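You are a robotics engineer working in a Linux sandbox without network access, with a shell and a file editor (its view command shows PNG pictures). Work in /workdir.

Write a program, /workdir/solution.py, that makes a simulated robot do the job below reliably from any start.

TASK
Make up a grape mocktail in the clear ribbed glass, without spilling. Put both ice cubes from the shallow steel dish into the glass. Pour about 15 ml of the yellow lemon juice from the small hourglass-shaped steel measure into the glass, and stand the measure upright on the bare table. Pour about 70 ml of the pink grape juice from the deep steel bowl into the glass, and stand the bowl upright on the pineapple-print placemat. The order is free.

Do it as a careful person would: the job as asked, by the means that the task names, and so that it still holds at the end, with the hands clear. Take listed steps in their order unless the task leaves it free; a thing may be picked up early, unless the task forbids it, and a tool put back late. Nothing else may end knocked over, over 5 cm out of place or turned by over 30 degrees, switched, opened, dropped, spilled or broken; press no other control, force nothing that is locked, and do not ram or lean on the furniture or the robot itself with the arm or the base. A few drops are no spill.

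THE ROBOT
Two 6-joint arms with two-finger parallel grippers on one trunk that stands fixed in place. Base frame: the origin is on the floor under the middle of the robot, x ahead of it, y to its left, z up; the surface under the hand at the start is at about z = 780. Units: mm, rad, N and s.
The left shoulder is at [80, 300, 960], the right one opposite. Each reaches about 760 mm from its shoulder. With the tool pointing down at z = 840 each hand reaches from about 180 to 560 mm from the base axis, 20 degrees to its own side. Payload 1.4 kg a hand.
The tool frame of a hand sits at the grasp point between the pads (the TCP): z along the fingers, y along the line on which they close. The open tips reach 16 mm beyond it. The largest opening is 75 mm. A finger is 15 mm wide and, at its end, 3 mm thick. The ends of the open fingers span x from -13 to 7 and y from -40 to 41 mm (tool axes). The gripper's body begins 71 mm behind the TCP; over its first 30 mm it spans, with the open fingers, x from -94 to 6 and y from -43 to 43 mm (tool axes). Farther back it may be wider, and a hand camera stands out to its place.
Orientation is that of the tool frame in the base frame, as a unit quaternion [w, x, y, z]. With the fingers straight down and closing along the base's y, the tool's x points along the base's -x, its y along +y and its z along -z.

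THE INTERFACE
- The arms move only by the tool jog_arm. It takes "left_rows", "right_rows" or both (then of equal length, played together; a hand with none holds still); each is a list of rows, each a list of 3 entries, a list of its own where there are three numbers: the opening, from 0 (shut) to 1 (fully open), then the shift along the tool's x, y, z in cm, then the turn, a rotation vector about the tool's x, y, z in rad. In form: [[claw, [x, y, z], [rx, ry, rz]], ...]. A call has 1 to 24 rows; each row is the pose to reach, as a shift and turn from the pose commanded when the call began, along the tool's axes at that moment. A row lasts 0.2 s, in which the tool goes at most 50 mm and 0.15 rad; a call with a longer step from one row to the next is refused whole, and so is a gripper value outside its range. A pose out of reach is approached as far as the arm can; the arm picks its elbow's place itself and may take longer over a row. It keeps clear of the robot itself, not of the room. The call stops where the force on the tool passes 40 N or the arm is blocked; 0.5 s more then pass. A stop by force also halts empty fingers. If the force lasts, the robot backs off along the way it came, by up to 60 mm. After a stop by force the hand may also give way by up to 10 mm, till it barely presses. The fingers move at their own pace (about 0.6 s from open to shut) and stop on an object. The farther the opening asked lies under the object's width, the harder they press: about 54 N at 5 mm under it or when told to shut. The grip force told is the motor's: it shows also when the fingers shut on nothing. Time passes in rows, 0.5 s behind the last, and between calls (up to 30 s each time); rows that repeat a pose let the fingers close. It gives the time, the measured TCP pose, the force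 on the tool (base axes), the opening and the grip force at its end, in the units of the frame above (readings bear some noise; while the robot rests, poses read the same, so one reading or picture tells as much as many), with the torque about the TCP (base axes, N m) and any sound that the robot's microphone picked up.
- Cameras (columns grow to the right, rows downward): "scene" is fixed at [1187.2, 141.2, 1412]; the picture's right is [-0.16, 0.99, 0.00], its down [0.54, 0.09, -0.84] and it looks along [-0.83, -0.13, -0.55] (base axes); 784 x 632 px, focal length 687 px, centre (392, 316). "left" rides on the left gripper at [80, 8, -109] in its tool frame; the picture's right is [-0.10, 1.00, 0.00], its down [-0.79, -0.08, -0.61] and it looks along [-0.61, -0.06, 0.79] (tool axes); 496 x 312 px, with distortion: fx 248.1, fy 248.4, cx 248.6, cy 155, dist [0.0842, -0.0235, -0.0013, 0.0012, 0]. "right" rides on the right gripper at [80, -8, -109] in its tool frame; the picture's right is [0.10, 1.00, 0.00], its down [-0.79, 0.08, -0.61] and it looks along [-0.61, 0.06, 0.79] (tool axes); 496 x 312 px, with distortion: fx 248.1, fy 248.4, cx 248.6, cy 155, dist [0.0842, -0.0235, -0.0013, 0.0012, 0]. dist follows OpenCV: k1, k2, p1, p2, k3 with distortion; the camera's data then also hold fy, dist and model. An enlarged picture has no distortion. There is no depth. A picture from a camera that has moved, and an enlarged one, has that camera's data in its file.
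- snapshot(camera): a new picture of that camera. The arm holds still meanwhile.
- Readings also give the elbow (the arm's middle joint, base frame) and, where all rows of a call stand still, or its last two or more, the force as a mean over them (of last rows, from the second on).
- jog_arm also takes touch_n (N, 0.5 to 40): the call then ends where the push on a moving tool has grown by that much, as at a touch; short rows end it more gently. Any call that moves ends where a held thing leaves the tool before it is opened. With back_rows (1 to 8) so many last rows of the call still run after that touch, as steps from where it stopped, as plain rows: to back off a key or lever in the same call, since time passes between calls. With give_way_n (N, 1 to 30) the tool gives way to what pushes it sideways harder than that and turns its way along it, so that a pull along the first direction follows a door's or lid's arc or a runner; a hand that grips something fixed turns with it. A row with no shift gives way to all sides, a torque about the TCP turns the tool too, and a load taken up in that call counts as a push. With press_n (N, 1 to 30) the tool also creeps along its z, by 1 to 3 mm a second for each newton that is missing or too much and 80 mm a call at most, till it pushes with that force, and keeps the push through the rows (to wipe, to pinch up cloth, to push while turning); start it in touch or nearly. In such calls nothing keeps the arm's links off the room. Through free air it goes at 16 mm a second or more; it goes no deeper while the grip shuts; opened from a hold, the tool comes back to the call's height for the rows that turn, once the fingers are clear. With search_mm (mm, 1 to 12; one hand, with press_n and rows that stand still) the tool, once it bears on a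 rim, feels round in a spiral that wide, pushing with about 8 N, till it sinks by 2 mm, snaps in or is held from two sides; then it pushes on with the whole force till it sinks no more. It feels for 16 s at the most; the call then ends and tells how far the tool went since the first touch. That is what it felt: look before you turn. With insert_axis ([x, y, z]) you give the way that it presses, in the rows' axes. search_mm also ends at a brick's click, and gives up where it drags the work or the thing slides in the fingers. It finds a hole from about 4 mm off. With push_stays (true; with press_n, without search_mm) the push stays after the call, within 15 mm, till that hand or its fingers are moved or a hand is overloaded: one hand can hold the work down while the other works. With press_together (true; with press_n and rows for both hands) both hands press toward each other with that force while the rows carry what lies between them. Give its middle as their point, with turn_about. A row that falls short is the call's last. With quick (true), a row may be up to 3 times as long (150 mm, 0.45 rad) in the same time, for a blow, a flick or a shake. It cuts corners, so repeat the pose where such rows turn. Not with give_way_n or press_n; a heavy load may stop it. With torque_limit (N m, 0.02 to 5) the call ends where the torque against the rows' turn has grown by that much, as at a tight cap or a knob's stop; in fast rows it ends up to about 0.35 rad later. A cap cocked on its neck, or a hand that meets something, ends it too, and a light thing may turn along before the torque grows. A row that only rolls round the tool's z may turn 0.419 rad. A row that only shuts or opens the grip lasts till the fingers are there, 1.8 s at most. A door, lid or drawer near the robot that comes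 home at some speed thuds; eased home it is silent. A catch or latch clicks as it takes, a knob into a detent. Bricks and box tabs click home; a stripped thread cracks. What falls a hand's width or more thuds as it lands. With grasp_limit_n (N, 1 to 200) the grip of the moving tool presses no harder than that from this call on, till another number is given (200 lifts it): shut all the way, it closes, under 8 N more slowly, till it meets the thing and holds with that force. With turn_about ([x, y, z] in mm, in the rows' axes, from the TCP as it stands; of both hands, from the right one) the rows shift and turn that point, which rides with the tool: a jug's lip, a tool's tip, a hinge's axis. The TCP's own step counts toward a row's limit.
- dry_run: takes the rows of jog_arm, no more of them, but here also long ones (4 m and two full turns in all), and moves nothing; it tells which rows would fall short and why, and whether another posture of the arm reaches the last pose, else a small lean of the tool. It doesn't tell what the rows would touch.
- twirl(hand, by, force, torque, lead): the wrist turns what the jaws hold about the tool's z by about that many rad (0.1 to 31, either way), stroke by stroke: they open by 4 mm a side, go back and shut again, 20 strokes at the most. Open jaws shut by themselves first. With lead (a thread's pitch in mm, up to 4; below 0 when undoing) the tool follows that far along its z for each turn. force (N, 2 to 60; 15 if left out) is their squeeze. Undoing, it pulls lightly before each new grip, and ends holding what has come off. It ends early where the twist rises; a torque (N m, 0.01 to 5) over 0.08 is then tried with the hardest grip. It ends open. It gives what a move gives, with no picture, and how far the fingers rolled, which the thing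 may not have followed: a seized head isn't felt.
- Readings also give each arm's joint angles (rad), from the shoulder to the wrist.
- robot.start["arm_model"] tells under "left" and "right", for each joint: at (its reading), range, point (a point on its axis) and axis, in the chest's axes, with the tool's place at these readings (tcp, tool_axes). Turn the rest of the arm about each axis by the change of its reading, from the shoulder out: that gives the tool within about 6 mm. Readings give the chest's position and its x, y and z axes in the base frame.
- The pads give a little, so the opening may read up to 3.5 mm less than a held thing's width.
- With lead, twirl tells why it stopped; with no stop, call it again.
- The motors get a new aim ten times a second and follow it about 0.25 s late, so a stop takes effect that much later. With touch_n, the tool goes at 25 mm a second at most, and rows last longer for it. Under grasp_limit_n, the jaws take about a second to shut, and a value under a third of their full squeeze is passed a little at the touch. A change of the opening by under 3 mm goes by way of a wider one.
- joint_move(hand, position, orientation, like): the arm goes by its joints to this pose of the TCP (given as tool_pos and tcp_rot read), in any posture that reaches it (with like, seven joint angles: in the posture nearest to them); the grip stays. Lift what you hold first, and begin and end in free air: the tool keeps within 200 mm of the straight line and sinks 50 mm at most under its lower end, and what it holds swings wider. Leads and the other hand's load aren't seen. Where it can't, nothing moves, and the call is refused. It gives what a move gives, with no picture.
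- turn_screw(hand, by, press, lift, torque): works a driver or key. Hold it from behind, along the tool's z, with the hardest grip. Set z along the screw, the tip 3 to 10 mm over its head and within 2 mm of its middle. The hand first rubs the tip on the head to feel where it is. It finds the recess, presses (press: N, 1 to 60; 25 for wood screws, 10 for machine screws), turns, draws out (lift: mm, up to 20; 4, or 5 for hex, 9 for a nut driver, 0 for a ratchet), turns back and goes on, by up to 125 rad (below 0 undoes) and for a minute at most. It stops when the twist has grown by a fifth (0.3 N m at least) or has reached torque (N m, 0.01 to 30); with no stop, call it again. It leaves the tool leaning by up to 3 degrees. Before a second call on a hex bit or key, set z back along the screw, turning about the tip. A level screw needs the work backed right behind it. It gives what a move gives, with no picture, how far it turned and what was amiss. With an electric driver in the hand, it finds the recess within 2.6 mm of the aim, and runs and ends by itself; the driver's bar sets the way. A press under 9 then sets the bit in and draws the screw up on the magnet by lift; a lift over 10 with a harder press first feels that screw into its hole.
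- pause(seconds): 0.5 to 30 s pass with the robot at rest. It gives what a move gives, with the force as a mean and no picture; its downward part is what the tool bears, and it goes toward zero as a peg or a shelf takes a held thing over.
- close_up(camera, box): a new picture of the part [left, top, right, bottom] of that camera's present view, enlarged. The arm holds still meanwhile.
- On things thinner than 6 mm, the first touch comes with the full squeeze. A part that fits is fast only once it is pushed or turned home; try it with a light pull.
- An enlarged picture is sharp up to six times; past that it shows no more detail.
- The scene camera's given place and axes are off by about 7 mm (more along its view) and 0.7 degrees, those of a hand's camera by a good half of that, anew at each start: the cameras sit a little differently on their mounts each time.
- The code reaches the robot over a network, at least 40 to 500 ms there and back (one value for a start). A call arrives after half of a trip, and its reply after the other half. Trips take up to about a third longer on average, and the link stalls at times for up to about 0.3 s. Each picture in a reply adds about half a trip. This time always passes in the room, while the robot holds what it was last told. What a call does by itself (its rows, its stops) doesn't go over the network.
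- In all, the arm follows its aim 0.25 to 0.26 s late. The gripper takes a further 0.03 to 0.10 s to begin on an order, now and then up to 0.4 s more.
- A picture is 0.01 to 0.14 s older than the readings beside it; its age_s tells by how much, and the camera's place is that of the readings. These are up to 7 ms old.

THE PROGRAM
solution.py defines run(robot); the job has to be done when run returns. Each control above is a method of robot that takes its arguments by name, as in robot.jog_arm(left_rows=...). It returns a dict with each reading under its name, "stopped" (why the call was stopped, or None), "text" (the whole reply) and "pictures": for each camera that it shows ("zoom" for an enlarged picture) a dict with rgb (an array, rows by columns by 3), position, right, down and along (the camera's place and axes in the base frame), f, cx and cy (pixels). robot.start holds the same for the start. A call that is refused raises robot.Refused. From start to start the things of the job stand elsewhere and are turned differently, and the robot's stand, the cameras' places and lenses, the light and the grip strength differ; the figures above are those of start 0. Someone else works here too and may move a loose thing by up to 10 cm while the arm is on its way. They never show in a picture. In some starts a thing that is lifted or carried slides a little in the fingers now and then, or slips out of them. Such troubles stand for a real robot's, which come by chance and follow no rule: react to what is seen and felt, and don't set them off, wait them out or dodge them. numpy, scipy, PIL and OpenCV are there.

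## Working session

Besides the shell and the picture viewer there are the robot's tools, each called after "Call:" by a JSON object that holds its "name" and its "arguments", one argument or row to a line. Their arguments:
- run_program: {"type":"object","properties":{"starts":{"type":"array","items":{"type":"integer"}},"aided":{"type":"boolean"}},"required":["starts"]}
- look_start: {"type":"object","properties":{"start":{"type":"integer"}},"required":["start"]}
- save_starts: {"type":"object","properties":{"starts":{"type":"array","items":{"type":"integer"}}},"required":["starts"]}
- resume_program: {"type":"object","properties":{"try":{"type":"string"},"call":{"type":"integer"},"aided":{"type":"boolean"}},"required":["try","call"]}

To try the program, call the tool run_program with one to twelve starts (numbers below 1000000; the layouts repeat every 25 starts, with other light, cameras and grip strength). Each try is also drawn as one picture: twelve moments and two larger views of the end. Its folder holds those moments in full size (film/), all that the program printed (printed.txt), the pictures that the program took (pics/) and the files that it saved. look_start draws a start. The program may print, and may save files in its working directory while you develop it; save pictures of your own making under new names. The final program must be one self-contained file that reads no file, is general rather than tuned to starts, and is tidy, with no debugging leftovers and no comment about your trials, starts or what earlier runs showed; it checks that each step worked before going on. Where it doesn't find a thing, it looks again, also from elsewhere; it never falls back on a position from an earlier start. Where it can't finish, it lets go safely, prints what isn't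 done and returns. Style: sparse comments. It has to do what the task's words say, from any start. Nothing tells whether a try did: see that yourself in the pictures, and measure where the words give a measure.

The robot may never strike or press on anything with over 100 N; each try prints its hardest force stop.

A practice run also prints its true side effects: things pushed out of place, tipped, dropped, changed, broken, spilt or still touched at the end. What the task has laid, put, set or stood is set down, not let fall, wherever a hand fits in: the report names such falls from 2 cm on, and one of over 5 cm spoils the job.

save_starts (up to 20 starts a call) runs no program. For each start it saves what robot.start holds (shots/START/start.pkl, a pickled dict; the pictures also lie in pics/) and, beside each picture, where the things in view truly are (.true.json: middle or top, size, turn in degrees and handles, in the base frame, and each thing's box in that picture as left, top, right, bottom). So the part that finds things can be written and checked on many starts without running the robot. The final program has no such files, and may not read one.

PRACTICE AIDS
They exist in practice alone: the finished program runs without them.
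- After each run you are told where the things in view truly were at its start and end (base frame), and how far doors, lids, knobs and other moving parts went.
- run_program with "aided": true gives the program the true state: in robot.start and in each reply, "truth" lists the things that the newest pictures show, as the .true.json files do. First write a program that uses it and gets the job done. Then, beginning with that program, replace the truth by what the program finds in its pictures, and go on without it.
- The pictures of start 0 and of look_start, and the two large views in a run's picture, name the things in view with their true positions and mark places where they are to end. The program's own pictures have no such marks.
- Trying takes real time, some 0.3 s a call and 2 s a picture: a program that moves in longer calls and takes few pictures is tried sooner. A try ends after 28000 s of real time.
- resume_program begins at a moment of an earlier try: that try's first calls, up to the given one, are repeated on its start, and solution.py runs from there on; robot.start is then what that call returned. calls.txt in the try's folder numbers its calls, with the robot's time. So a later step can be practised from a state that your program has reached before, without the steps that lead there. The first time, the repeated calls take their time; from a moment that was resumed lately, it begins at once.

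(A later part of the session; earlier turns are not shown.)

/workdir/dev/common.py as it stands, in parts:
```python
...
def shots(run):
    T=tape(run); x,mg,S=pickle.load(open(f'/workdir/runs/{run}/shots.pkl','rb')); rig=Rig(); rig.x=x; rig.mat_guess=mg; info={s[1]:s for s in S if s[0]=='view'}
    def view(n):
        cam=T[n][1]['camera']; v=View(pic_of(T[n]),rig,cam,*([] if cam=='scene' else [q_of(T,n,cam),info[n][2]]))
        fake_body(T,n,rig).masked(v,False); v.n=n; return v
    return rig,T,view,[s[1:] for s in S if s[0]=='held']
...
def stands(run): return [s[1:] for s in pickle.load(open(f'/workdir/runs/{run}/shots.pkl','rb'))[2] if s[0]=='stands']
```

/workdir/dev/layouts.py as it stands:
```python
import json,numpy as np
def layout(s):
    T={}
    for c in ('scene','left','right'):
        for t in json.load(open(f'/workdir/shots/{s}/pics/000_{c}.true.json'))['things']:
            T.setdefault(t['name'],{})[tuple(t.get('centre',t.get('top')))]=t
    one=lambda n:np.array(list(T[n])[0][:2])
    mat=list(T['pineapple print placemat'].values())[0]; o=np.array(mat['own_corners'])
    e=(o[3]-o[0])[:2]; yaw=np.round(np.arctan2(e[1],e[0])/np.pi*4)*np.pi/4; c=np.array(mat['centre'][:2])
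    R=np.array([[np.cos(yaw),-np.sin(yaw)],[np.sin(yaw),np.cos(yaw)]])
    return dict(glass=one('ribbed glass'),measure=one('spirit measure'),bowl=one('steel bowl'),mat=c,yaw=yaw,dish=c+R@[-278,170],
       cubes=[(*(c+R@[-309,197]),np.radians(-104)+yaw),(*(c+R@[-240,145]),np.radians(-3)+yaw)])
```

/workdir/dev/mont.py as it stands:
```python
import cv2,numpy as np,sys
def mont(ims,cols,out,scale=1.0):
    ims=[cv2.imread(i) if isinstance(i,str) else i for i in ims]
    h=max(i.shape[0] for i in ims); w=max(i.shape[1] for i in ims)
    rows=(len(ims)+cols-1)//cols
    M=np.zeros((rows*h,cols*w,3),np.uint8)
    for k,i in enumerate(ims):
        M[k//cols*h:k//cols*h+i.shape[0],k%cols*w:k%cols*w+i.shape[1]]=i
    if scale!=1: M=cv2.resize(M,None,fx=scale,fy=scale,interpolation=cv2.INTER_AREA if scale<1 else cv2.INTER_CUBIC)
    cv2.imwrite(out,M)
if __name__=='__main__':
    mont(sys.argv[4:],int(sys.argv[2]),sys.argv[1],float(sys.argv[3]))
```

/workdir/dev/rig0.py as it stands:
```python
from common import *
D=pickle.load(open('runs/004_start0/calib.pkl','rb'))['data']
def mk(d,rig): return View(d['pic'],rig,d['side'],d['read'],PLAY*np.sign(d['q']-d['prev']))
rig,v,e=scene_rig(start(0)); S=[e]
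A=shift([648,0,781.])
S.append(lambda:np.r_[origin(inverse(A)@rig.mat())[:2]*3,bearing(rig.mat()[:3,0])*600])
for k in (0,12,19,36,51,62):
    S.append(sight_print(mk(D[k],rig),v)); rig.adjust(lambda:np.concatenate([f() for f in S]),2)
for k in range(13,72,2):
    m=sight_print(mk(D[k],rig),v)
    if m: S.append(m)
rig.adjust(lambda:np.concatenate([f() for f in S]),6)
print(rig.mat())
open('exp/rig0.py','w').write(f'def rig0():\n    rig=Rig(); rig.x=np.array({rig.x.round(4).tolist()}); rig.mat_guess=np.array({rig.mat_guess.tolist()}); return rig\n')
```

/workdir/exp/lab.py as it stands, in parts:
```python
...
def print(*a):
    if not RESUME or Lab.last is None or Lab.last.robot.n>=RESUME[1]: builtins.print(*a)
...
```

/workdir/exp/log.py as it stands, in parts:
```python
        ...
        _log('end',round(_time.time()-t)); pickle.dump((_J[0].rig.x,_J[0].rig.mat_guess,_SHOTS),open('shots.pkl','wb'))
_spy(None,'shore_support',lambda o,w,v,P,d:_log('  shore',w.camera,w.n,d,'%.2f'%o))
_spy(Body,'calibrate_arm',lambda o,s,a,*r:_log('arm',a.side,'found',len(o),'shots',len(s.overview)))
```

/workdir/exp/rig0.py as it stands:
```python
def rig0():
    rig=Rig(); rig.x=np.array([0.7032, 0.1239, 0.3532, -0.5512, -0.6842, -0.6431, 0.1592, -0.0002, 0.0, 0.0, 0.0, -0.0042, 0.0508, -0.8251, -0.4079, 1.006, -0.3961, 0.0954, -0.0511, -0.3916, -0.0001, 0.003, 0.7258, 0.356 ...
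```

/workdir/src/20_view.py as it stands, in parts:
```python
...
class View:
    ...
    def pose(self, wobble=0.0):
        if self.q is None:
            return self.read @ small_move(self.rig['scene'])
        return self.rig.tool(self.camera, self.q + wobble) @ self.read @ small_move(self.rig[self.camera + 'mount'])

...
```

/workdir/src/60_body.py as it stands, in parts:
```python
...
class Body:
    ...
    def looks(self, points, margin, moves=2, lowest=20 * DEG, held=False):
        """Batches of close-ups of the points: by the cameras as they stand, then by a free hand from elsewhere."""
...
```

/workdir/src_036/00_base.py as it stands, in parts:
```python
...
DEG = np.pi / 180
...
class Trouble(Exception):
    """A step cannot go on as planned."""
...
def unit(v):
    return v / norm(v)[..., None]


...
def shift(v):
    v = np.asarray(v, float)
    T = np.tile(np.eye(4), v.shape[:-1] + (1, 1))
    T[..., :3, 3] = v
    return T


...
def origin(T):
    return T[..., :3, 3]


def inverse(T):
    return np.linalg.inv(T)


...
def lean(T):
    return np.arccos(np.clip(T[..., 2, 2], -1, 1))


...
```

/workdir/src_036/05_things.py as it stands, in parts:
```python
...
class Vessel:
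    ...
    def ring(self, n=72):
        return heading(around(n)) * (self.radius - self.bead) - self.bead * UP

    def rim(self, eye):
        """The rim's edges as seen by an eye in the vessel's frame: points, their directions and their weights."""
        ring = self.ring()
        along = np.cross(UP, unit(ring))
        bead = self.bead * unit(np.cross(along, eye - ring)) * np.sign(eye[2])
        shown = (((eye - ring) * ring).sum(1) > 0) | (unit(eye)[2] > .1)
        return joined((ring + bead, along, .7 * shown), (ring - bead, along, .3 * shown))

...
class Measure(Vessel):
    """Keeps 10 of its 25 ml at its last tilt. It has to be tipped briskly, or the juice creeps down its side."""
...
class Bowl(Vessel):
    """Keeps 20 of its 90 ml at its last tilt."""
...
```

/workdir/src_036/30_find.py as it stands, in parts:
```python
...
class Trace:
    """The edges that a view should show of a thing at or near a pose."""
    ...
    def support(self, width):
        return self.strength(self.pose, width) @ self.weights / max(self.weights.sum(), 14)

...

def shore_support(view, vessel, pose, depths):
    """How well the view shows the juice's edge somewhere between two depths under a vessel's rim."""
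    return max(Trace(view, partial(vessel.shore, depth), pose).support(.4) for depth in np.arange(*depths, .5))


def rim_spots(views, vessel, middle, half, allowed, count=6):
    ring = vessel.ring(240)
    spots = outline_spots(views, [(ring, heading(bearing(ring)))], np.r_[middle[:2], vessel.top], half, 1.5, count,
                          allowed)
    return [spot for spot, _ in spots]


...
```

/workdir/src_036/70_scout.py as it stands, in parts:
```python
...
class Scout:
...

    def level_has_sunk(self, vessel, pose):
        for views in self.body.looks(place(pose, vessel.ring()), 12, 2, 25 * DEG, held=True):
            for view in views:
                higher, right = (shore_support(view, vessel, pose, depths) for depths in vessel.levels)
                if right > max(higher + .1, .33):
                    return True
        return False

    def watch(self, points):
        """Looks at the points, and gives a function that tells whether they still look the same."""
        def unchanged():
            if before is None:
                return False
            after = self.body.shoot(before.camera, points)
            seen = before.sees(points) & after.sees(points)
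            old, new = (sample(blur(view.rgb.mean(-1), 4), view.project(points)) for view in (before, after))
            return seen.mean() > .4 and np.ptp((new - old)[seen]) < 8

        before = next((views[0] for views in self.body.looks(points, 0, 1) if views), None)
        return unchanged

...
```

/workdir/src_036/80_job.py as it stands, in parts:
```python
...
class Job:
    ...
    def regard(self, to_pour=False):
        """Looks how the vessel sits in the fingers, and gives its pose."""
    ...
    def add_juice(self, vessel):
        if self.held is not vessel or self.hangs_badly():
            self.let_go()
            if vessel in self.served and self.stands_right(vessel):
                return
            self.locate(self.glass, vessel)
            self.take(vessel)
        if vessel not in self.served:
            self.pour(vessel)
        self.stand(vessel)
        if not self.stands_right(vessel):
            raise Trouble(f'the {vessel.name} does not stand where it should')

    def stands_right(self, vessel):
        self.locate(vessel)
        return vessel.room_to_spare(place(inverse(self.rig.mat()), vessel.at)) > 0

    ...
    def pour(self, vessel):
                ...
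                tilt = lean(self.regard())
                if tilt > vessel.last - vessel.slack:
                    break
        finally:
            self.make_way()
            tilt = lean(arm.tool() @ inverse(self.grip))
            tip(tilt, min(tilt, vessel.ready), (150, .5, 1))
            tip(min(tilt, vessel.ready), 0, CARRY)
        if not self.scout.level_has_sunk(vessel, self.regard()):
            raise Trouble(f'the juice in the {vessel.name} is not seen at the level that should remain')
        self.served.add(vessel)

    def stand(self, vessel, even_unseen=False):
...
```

```bash
cd /workdir && grep "arm .* found" runs/039_*/log.txt | awk '$7<7' ; for d in runs/039_*; do echo -n "$(basename $d) "; grep HELD $d/log.txt | sed 's/.*tilt \([0-9.]*\) true \[(\[[^]]*\], \([0-9]*\)).*/\1:\2/' | awk -F: '$1>50{printf "%s ",$0}'; echo; done; cat dev/amounts.py
```

```text
runs/039_start141/log.txt:  58   109 arm left found 1 shots 19
039_start141 56.2:58 56.8:57 56.4:56 57.0:57 56.3:57 57.0:58 57.4:58 
039_start166 56.3:59 57.2:57 
039_start303 56.9:57 56.5:56 
039_start306 56.7:57 58.0:58 
039_start307 56.6:57 56.0:56 
039_start317 55.2:57 56.5:56 
039_start321 56.6:57 55.6:55 
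039_start323 55.7:57 56.0:56 
039_start325 56.6:57 57.0:56 
039_start366 56.0:56 56.2:56 
039_start413 57.8:57 56.3:56 
039_start416 56.3:57 57.8:58 
from common import *
PB=np.array([(0,68),(5,64),(10,59.5),(20,54.3),(30,50.8),(40,48.3),(50,46.3),(58,44),(61,39)],float).T; PM=np.array([(0,21),(52,8)],float).T
def vol(P,a,b): d=np.linspace(a,b,200); return np.pi*(np.interp(d,*P)**2).mean()*(b-a)/1e3
def prof(w,v,P,d): return np.array([Trace(w,partial(v.shore,x),P).support(.2) for x in d])
def top(d,s,a,b): m=(d>=a)&(d<=b); return d[m][s[m].argmax()],s[m].max()
for run in sys.argv[1:]:
    rig,T,view,H=shots(run); S=stands(run); line=run
    for v,d,PV in ((Measure(),np.arange(5,48,.25),PM),(Bowl(),np.arange(40,61,.25),PB)):
        hs=[h for h in H if h[1]==v.name]; tilted=[h[0][0] for h in hs if lean(h[2]@inverse(h[3]))>.8]
        if not tilted: line+=f' {v.name} NOT POURED'; continue
        L=[(n,shift(at)) for n,name,at in S if name==v.name]
        before=[x for x in L if x[0]<tilted[0]][:4]; after=[x for x in L if x[0]>tilted[-1]][-3:]
        for ns,name,tool,grip in hs[-1:]:
            if v.name=='measure': R=fit_slip([view(n) for n in ns],v,tool,grip); after+=[(n,R) for n in ns]
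        res=[]
        for group,rng in ((before,(1.5,6)),(after,(7,18))):
            o=[]
            for n,P in group:
                w=view(n); s=prof(w,v,P,d)
                if v.name=='measure': o.append(top(d,s,0,99))
                elif w.camera=='scene': ring=top(d,s,42,45)[0]; x,c=top(d,s,ring+rng[0],ring+rng[1]); o.append((x-ring+44,c))
            o=[x for x,c in o if c>.3]; res.append(np.median(o) if o else np.nan)
        line+=f' | {v.name} {res[0]:.1f}->{res[1]:.1f} = {vol(PV,*res):.1f} ml'
    print(line,flush=True)
```

```bash
cd /workdir/dev && cat > shore2.py <<'E'
from common import *
import os
for run in sys.argv[1:]:
    rig,T,view,H=shots(run); S=stands(run); line=run
    for v in (Measure(),Bowl()):
        hs=[h for h in H if h[1]==v.name]; tilted=[h[0][0] for h in hs if lean(h[2]@inverse(h[3]))>.8]
        if not tilted: continue
        L=[(n,shift(at)) for n,name,at in S if name==v.name]
        line+=' |'+v.name[0]
        for tag,group in (('B',[x for x in L if x[0]<tilted[0]][:2]),('A',[x for x in L if x[0]>tilted[-1]][:3])):
            line+=' '+tag
            for n,P in group:
                w=view(n); h,r=(shore_support(w,v,P,d) for d in v.levels); el=np.arcsin(unit(origin(w.pose())-origin(P))[2])/DEG
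                line+=f' {w.camera[0]}{el:.0f}:{h*100:.0f}/{r*100:.0f}'+('*' if r>max(h+.1,.33) else '')
    print(line,flush=True)
E
R=($(ls ../runs | grep "^039_\|^034_\|^031_")); n=${#R[@]}; (OMP_NUM_THREADS=1 python shore2.py ${R[@]:0:$((n/2))} > /tmp/a.txt & OMP_NUM_THREADS=1 python shore2.py ${R[@]:$((n/2))} > /tmp/b.txt; wait); cat /tmp/a.txt /tmp/b.txt; for d in ../runs/039_*; do echo -n "$(basename $d) "; grep shore $d/log.txt | awk '{printf "%s:%s ",substr($4,1,1),$NF}'; echo; done
```

```text
031_start166 |b B r37:59/23 r67:46/35 A s44:12/80* r61:40/55*
031_start191 |m B s63:12/-0 r73:80/4 A s64:9/95* s64:-2/67* |b B s51:67/12 r50:53/34 A s50:24/55* s50:23/56*
031_start216 |m B s41:79/0 r72:73/9 A s41:0/84* s41:1/58* |b B s63:72/18 r49:60/35 A s63:34/65* s63:34/61*
031_start63 |m B s57:18/-0 r32:65/0 A s57:25/62* s57:2/78* s57:14/67* |b B s63:71/17 r29:56/26 A s63:38/67* s63:39/74*
031_start66 |m B s72:83/25 r48:95/-7 A r85:5/75* s71:20/88* |b B s49:59/45 r56:57/35 A s49:10/27 s49:27/70*
031_start68 |m B s43:102/3 r42:85/0 A s43:-12/88* s43:-13/95* |b B s58:84/20 r32:72/58 A s57:27/84* s57:25/83*
031_start69 |m B s60:60/3 r44:77/-2 A
031_start71 |m B s33:91/0 r35:82/0 A s33:-33/0 l36:-2/102* s33:7/1 |b B s39:46/14 r34:62/51 A s39:1/88* s39:2/87*
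031_start72 |m B s55:51/-5 r41:87/1 A s55:12/50* s55:3/72* |b B s51:74/14 l41:56/23 A s51:24/55* s51:24/59*
031_start73 |m B s64:51/0 r35:77/1 A s65:13/81* s65:8/77* s65:16/59* |b B s66:72/24 l35:57/18 A s67:43/74* s67:44/77*
031_start81 |b B s46:65/8 l35:74/22 A s46:14/56* s46:14/61*
031_start91 |m B s36:91/2 r60:82/1 A s36:-0/34* s36:-4/10 |b B s57:78/16 r43:45/34 A s57:25/70* s57:26/70*
034_start130 |m B s33:103/0 r59:60/29 A s34:-2/60* s34:-11/76* l24:0/0 |b B s49:88/8 l36:54/18 A s48:21/73* s48:22/73*
034_start131 |m B s34:79/0 r42:58/1 A l86:6/62* r35:-14/0 s35:-12/0 |b B s42:73/10 l35:76/25 A s42:10/67* s42:9/68*
034_start138 |m B s45:91/0 r31:44/0 A s46:1/91* s45:12/100* s45:-3/95* |b B s47:78/16 r28:53/27 A s47:24/87* s47:24/85*
034_start141 |b B s43:44/45 r67:48/35 A s44:9/67* s44:8/68*
034_start143 |m B s40:104/10 r41:84/3 A s41:-14/113* s41:-15/112* |b B s61:73/19 r31:68/54 A s61:30/80* s61:31/81*
034_start144 |m B s43:84/1 r44:79/1 A s43:-1/77* s43:-4/78* |b B s51:77/7 r33:59/51 A s51:23/69* s51:24/71*
034_start147 |m B s65:38/11 r40:86/0 A s65:7/58* s65:11/57* |b B s49:67/25 l40:50/22 A s49:30/60* s49:29/60*
034_start148 |m B s46:5/0 r36:84/0 A s46:1/66* s46:-2/63* |b B s44:72/7 l37:55/19 A s45:16/68* s45:15/67*
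034_start216 |m B s41:82/2 r63:78/5 A s41:6/85* s41:0/74* |b B s63:72/19 r42:48/38 A s63:34/60* s63:35/59*
034_start81 |m B s47:73/3 r42:54/1 A s49:8/30 s49:1/63* |b B s46:65/10 l35:73/22 A s46:14/58* s46:14/63*
039_start141 |m B s65:74/6 r81:90/16 A r85:4/82* s63:17/93* |b B s43:44/35 r45:63/20 A
039_start166 |m B s67:78/7 r82:94/9 A r88:4/84* s65:17/93* |b B s44:0/0 r67:72/39 A s44:15/74* s44:14/70*
039_start303 |m B s33:97/1 r49:79/0 A s33:-20/1 s33:-16/0 s33:-14/1 |b B s44:51/17 r32:72/54 A s44:7/78* s44:8/76*
039_start306 |m B r45:61/4 r46:80/-4 A l87:4/64* l33:-28/0 s36:-28/1 |b B s42:83/14 l36:67/23 A s41:9/85* s41:9/85*
039_start307 |m B s52:86/-7 r42:82/1 A s51:12/85* l31:-6/0 s51:12/89* |b B s60:63/23 r27:33/12 A s60:26/74* s60:26/75*
039_start317 |m B s68:89/20 r43:73/0 A s68:33/32 s68:38/96* s68:33/96* |b B s48:57/64 r33:57/35 A r36:2/47* s48:28/60*
039_start321 |m B s49:87/-1 r36:78/1 A s49:17/87* s49:35/96* s49:8/95* |b B s49:81/21 r35:61/53 A s49:25/76* s49:26/78*
039_start323 |m B s41:79/0 r36:84/1 A r86:13/78* r42:-15/60* s41:2/69* |b B s46:61/17 l47:60/28 A s45:11/51* s45:21/63*
039_start325 |m B s32:92/0 r52:70/6 A s32:-10/0 s32:-6/0 s32:-9/0 |b B s48:50/12 r33:68/48 A s48:14/65* s48:14/65*
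039_start366 |m B s44:84/0 r60:76/12 A s44:7/96* s44:33/85* |b B s64:64/31 r36:46/44 A s64:36/71* s64:39/65*
039_start413 |m B s62:14/0 r32:54/0 A l86:19/57* l40:5/86* s62:12/57* |b B s66:65/21 r29:45/24 A s66:35/58* s66:36/73*
039_start416 |m B s46:76/6 r59:80/25 A s46:5/82* s46:-2/55* |b B s64:60/24 r36:50/44 A s64:36/70* s64:36/73*
039_start141 r:0.09 r:0.92 
039_start166 r:0.08 r:1.02 l:0.10 l:0.43 
039_start303 s:-0.08 s:0.00 r:0.30 r:0.67 s:0.05 s:0.82 
039_start306 s:0.11 s:1.01 s:0.04 s:0.92 
039_start307 s:0.08 s:0.61 s:0.24 s:0.55 
039_start317 s:0.06 s:0.45 s:0.21 s:0.71 
039_start321 s:0.22 s:0.94 s:0.15 s:0.77 
039_start323 s:0.10 s:0.98 s:0.21 s:0.76 
039_start325 s:-0.08 s:0.00 r:0.17 r:0.76 s:0.02 s:0.67 
039_start366 s:0.18 s:1.00 s:0.38 s:0.71 
039_start413 s:0.08 s:0.96 s:0.11 s:0.59 
039_start416 s:0.15 s:1.17 s:0.19 s:0.76 
```

```bash
cd /workdir && python - <<'E'
p='src/70_scout.py'; s=open(p).read()
old=s[s.index('    def level_has_sunk'):s.index('    def watch')]
new='''    def level_has_sunk(self, vessel):
        for views in self.body.looks(vessel.at + vessel.ring(), 12, 3, 42 * DEG):
            for view in views:
                higher, right = (shore_support(view, vessel, depths) for depths in vessel.levels)
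                if right > max(higher + .1, .33):
                    return True
        return False

'''
open(p,'w').write(s.replace(old,new))
p='src/30_find.py'; s=open(p).read()
old=s[s.index('def shore_support'):s.index('def rim_spots')]
new='''def shore_support(view, vessel, depths):
    """How well the view shows the juice's edge somewhere between two depths under a standing vessel's rim."""
    return max(Trace(view, partial(vessel.shore, depth), shift(vessel.at)).support(.4)
               for depth in np.arange(*depths, .5))


'''
open(p,'w').write(s.replace(old,new))
p='src/80_job.py'; s=open(p).read()
s=s.replace('''        if not self.scout.level_has_sunk(vessel, self.regard()):
            raise Trouble(f'the juice in the {vessel.name} is not seen at the level that should remain')
        self.served.add(vessel)
''','''        self.served.add(vessel)
''')
s=s.replace('''            raise Trouble(f'the {vessel.name} does not stand where it should')
''','''            raise Trouble(f'the {vessel.name} does not stand where it should')
        if not self.scout.level_has_sunk(vessel):
            self.served.remove(vessel)
            raise Trouble(f'the juice in the {vessel.name} is not seen at the level that should remain')
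''')
open(p,'w').write(s)
E
sed -i "s/_spy(None,'shore_support',lambda o,w,v,P,d:/_spy(None,'shore_support',lambda o,w,v,d:/" exp/log.py; python dev/lint.py; for d in runs/039_*; do echo "$(basename $d) $(grep -c elsewhere $d/log.txt) elsewhere, $(grep -c ' search' $d/log.txt) searches, $(tail -1 $d/log.txt)"; done;  dev/lg.sh 039_start141 80 100 | cut -c1-220
```

```text
undefined set()
unused set()
unknown attrs set()
long [] 1880
039_start141 10 elsewhere, 8 searches,  443   630 end 2312
039_start166 21 elsewhere, 4 searches,  260   430 end 1504
039_start303 7 elsewhere, 4 searches,  297   564 end 1527
039_start306 14 elsewhere, 4 searches,  249   452 end 1559
039_start307 6 elsewhere, 4 searches,  288   401 end 1310
039_start317 16 elsewhere, 4 searches,  280   454 end 1372
039_start321 7 elsewhere, 4 searches,  273   519 end 1415
039_start323 14 elsewhere, 4 searches,  267   482 end 1469
039_start325 7 elsewhere, 4 searches,  272   413 end 1383
039_start366 9 elsewhere, 4 searches,  248   402 end 1411
039_start413 9 elsewhere, 4 searches,  285   473 end 1459
039_start416 13 elsewhere, 4 searches,  252   423 end 1519
 82 148 elsewhere right True
 83 148 cubes right 83 [('1.07', [392, -189]), ('0.95', [380, -103]), ('0.34', [420, -179])] [([379, -101, 792], 0), ([391, -186, 792], 0)]
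 83 148 == take_cube 
 85 157 hidden glass
 87 157 above 0 16 right [0.5 0.4 1.5 1.2 0.1 1.5]
 93 162 cubes scene 92 [('0.27', [378, -96])] [([360, -153, 792], 0), ([391, -186, 792], 0)]
 93 162 cubes right 93 [('0.28', [387, -94])] [([360, -153, 792], 0), ([391, -186, 792], 0)]
 93 162 !! take_cube Moved an ice cube has been moved ['take_cube']
 94 165 == add_ice 
 95 167 elsewhere right True
 98 170 elsewhere right True
 99 170 cubes right 99 [('1.15', [361, -156]), ('1.11', [392, -190]), ('0.43', [376, -173])] [([360, -153, 792], 0), ([391, -186, 792], 0)]
 99 170 == take_cube 
```

```bash
cd /workdir && cat src/*.py > solution.py && python - <<'E'
s=open('solution.py').read().rstrip('\n')+'\n'; open('solution.py','w').write(s); compile(s,'s','exec')
E
cp solution.py dev/solution_040.py; tail -3 solution.py
```

```text
    for task, trouble in troubles.items():
        if trouble:
            print(f'Not done: {task} ({trouble}).')
```

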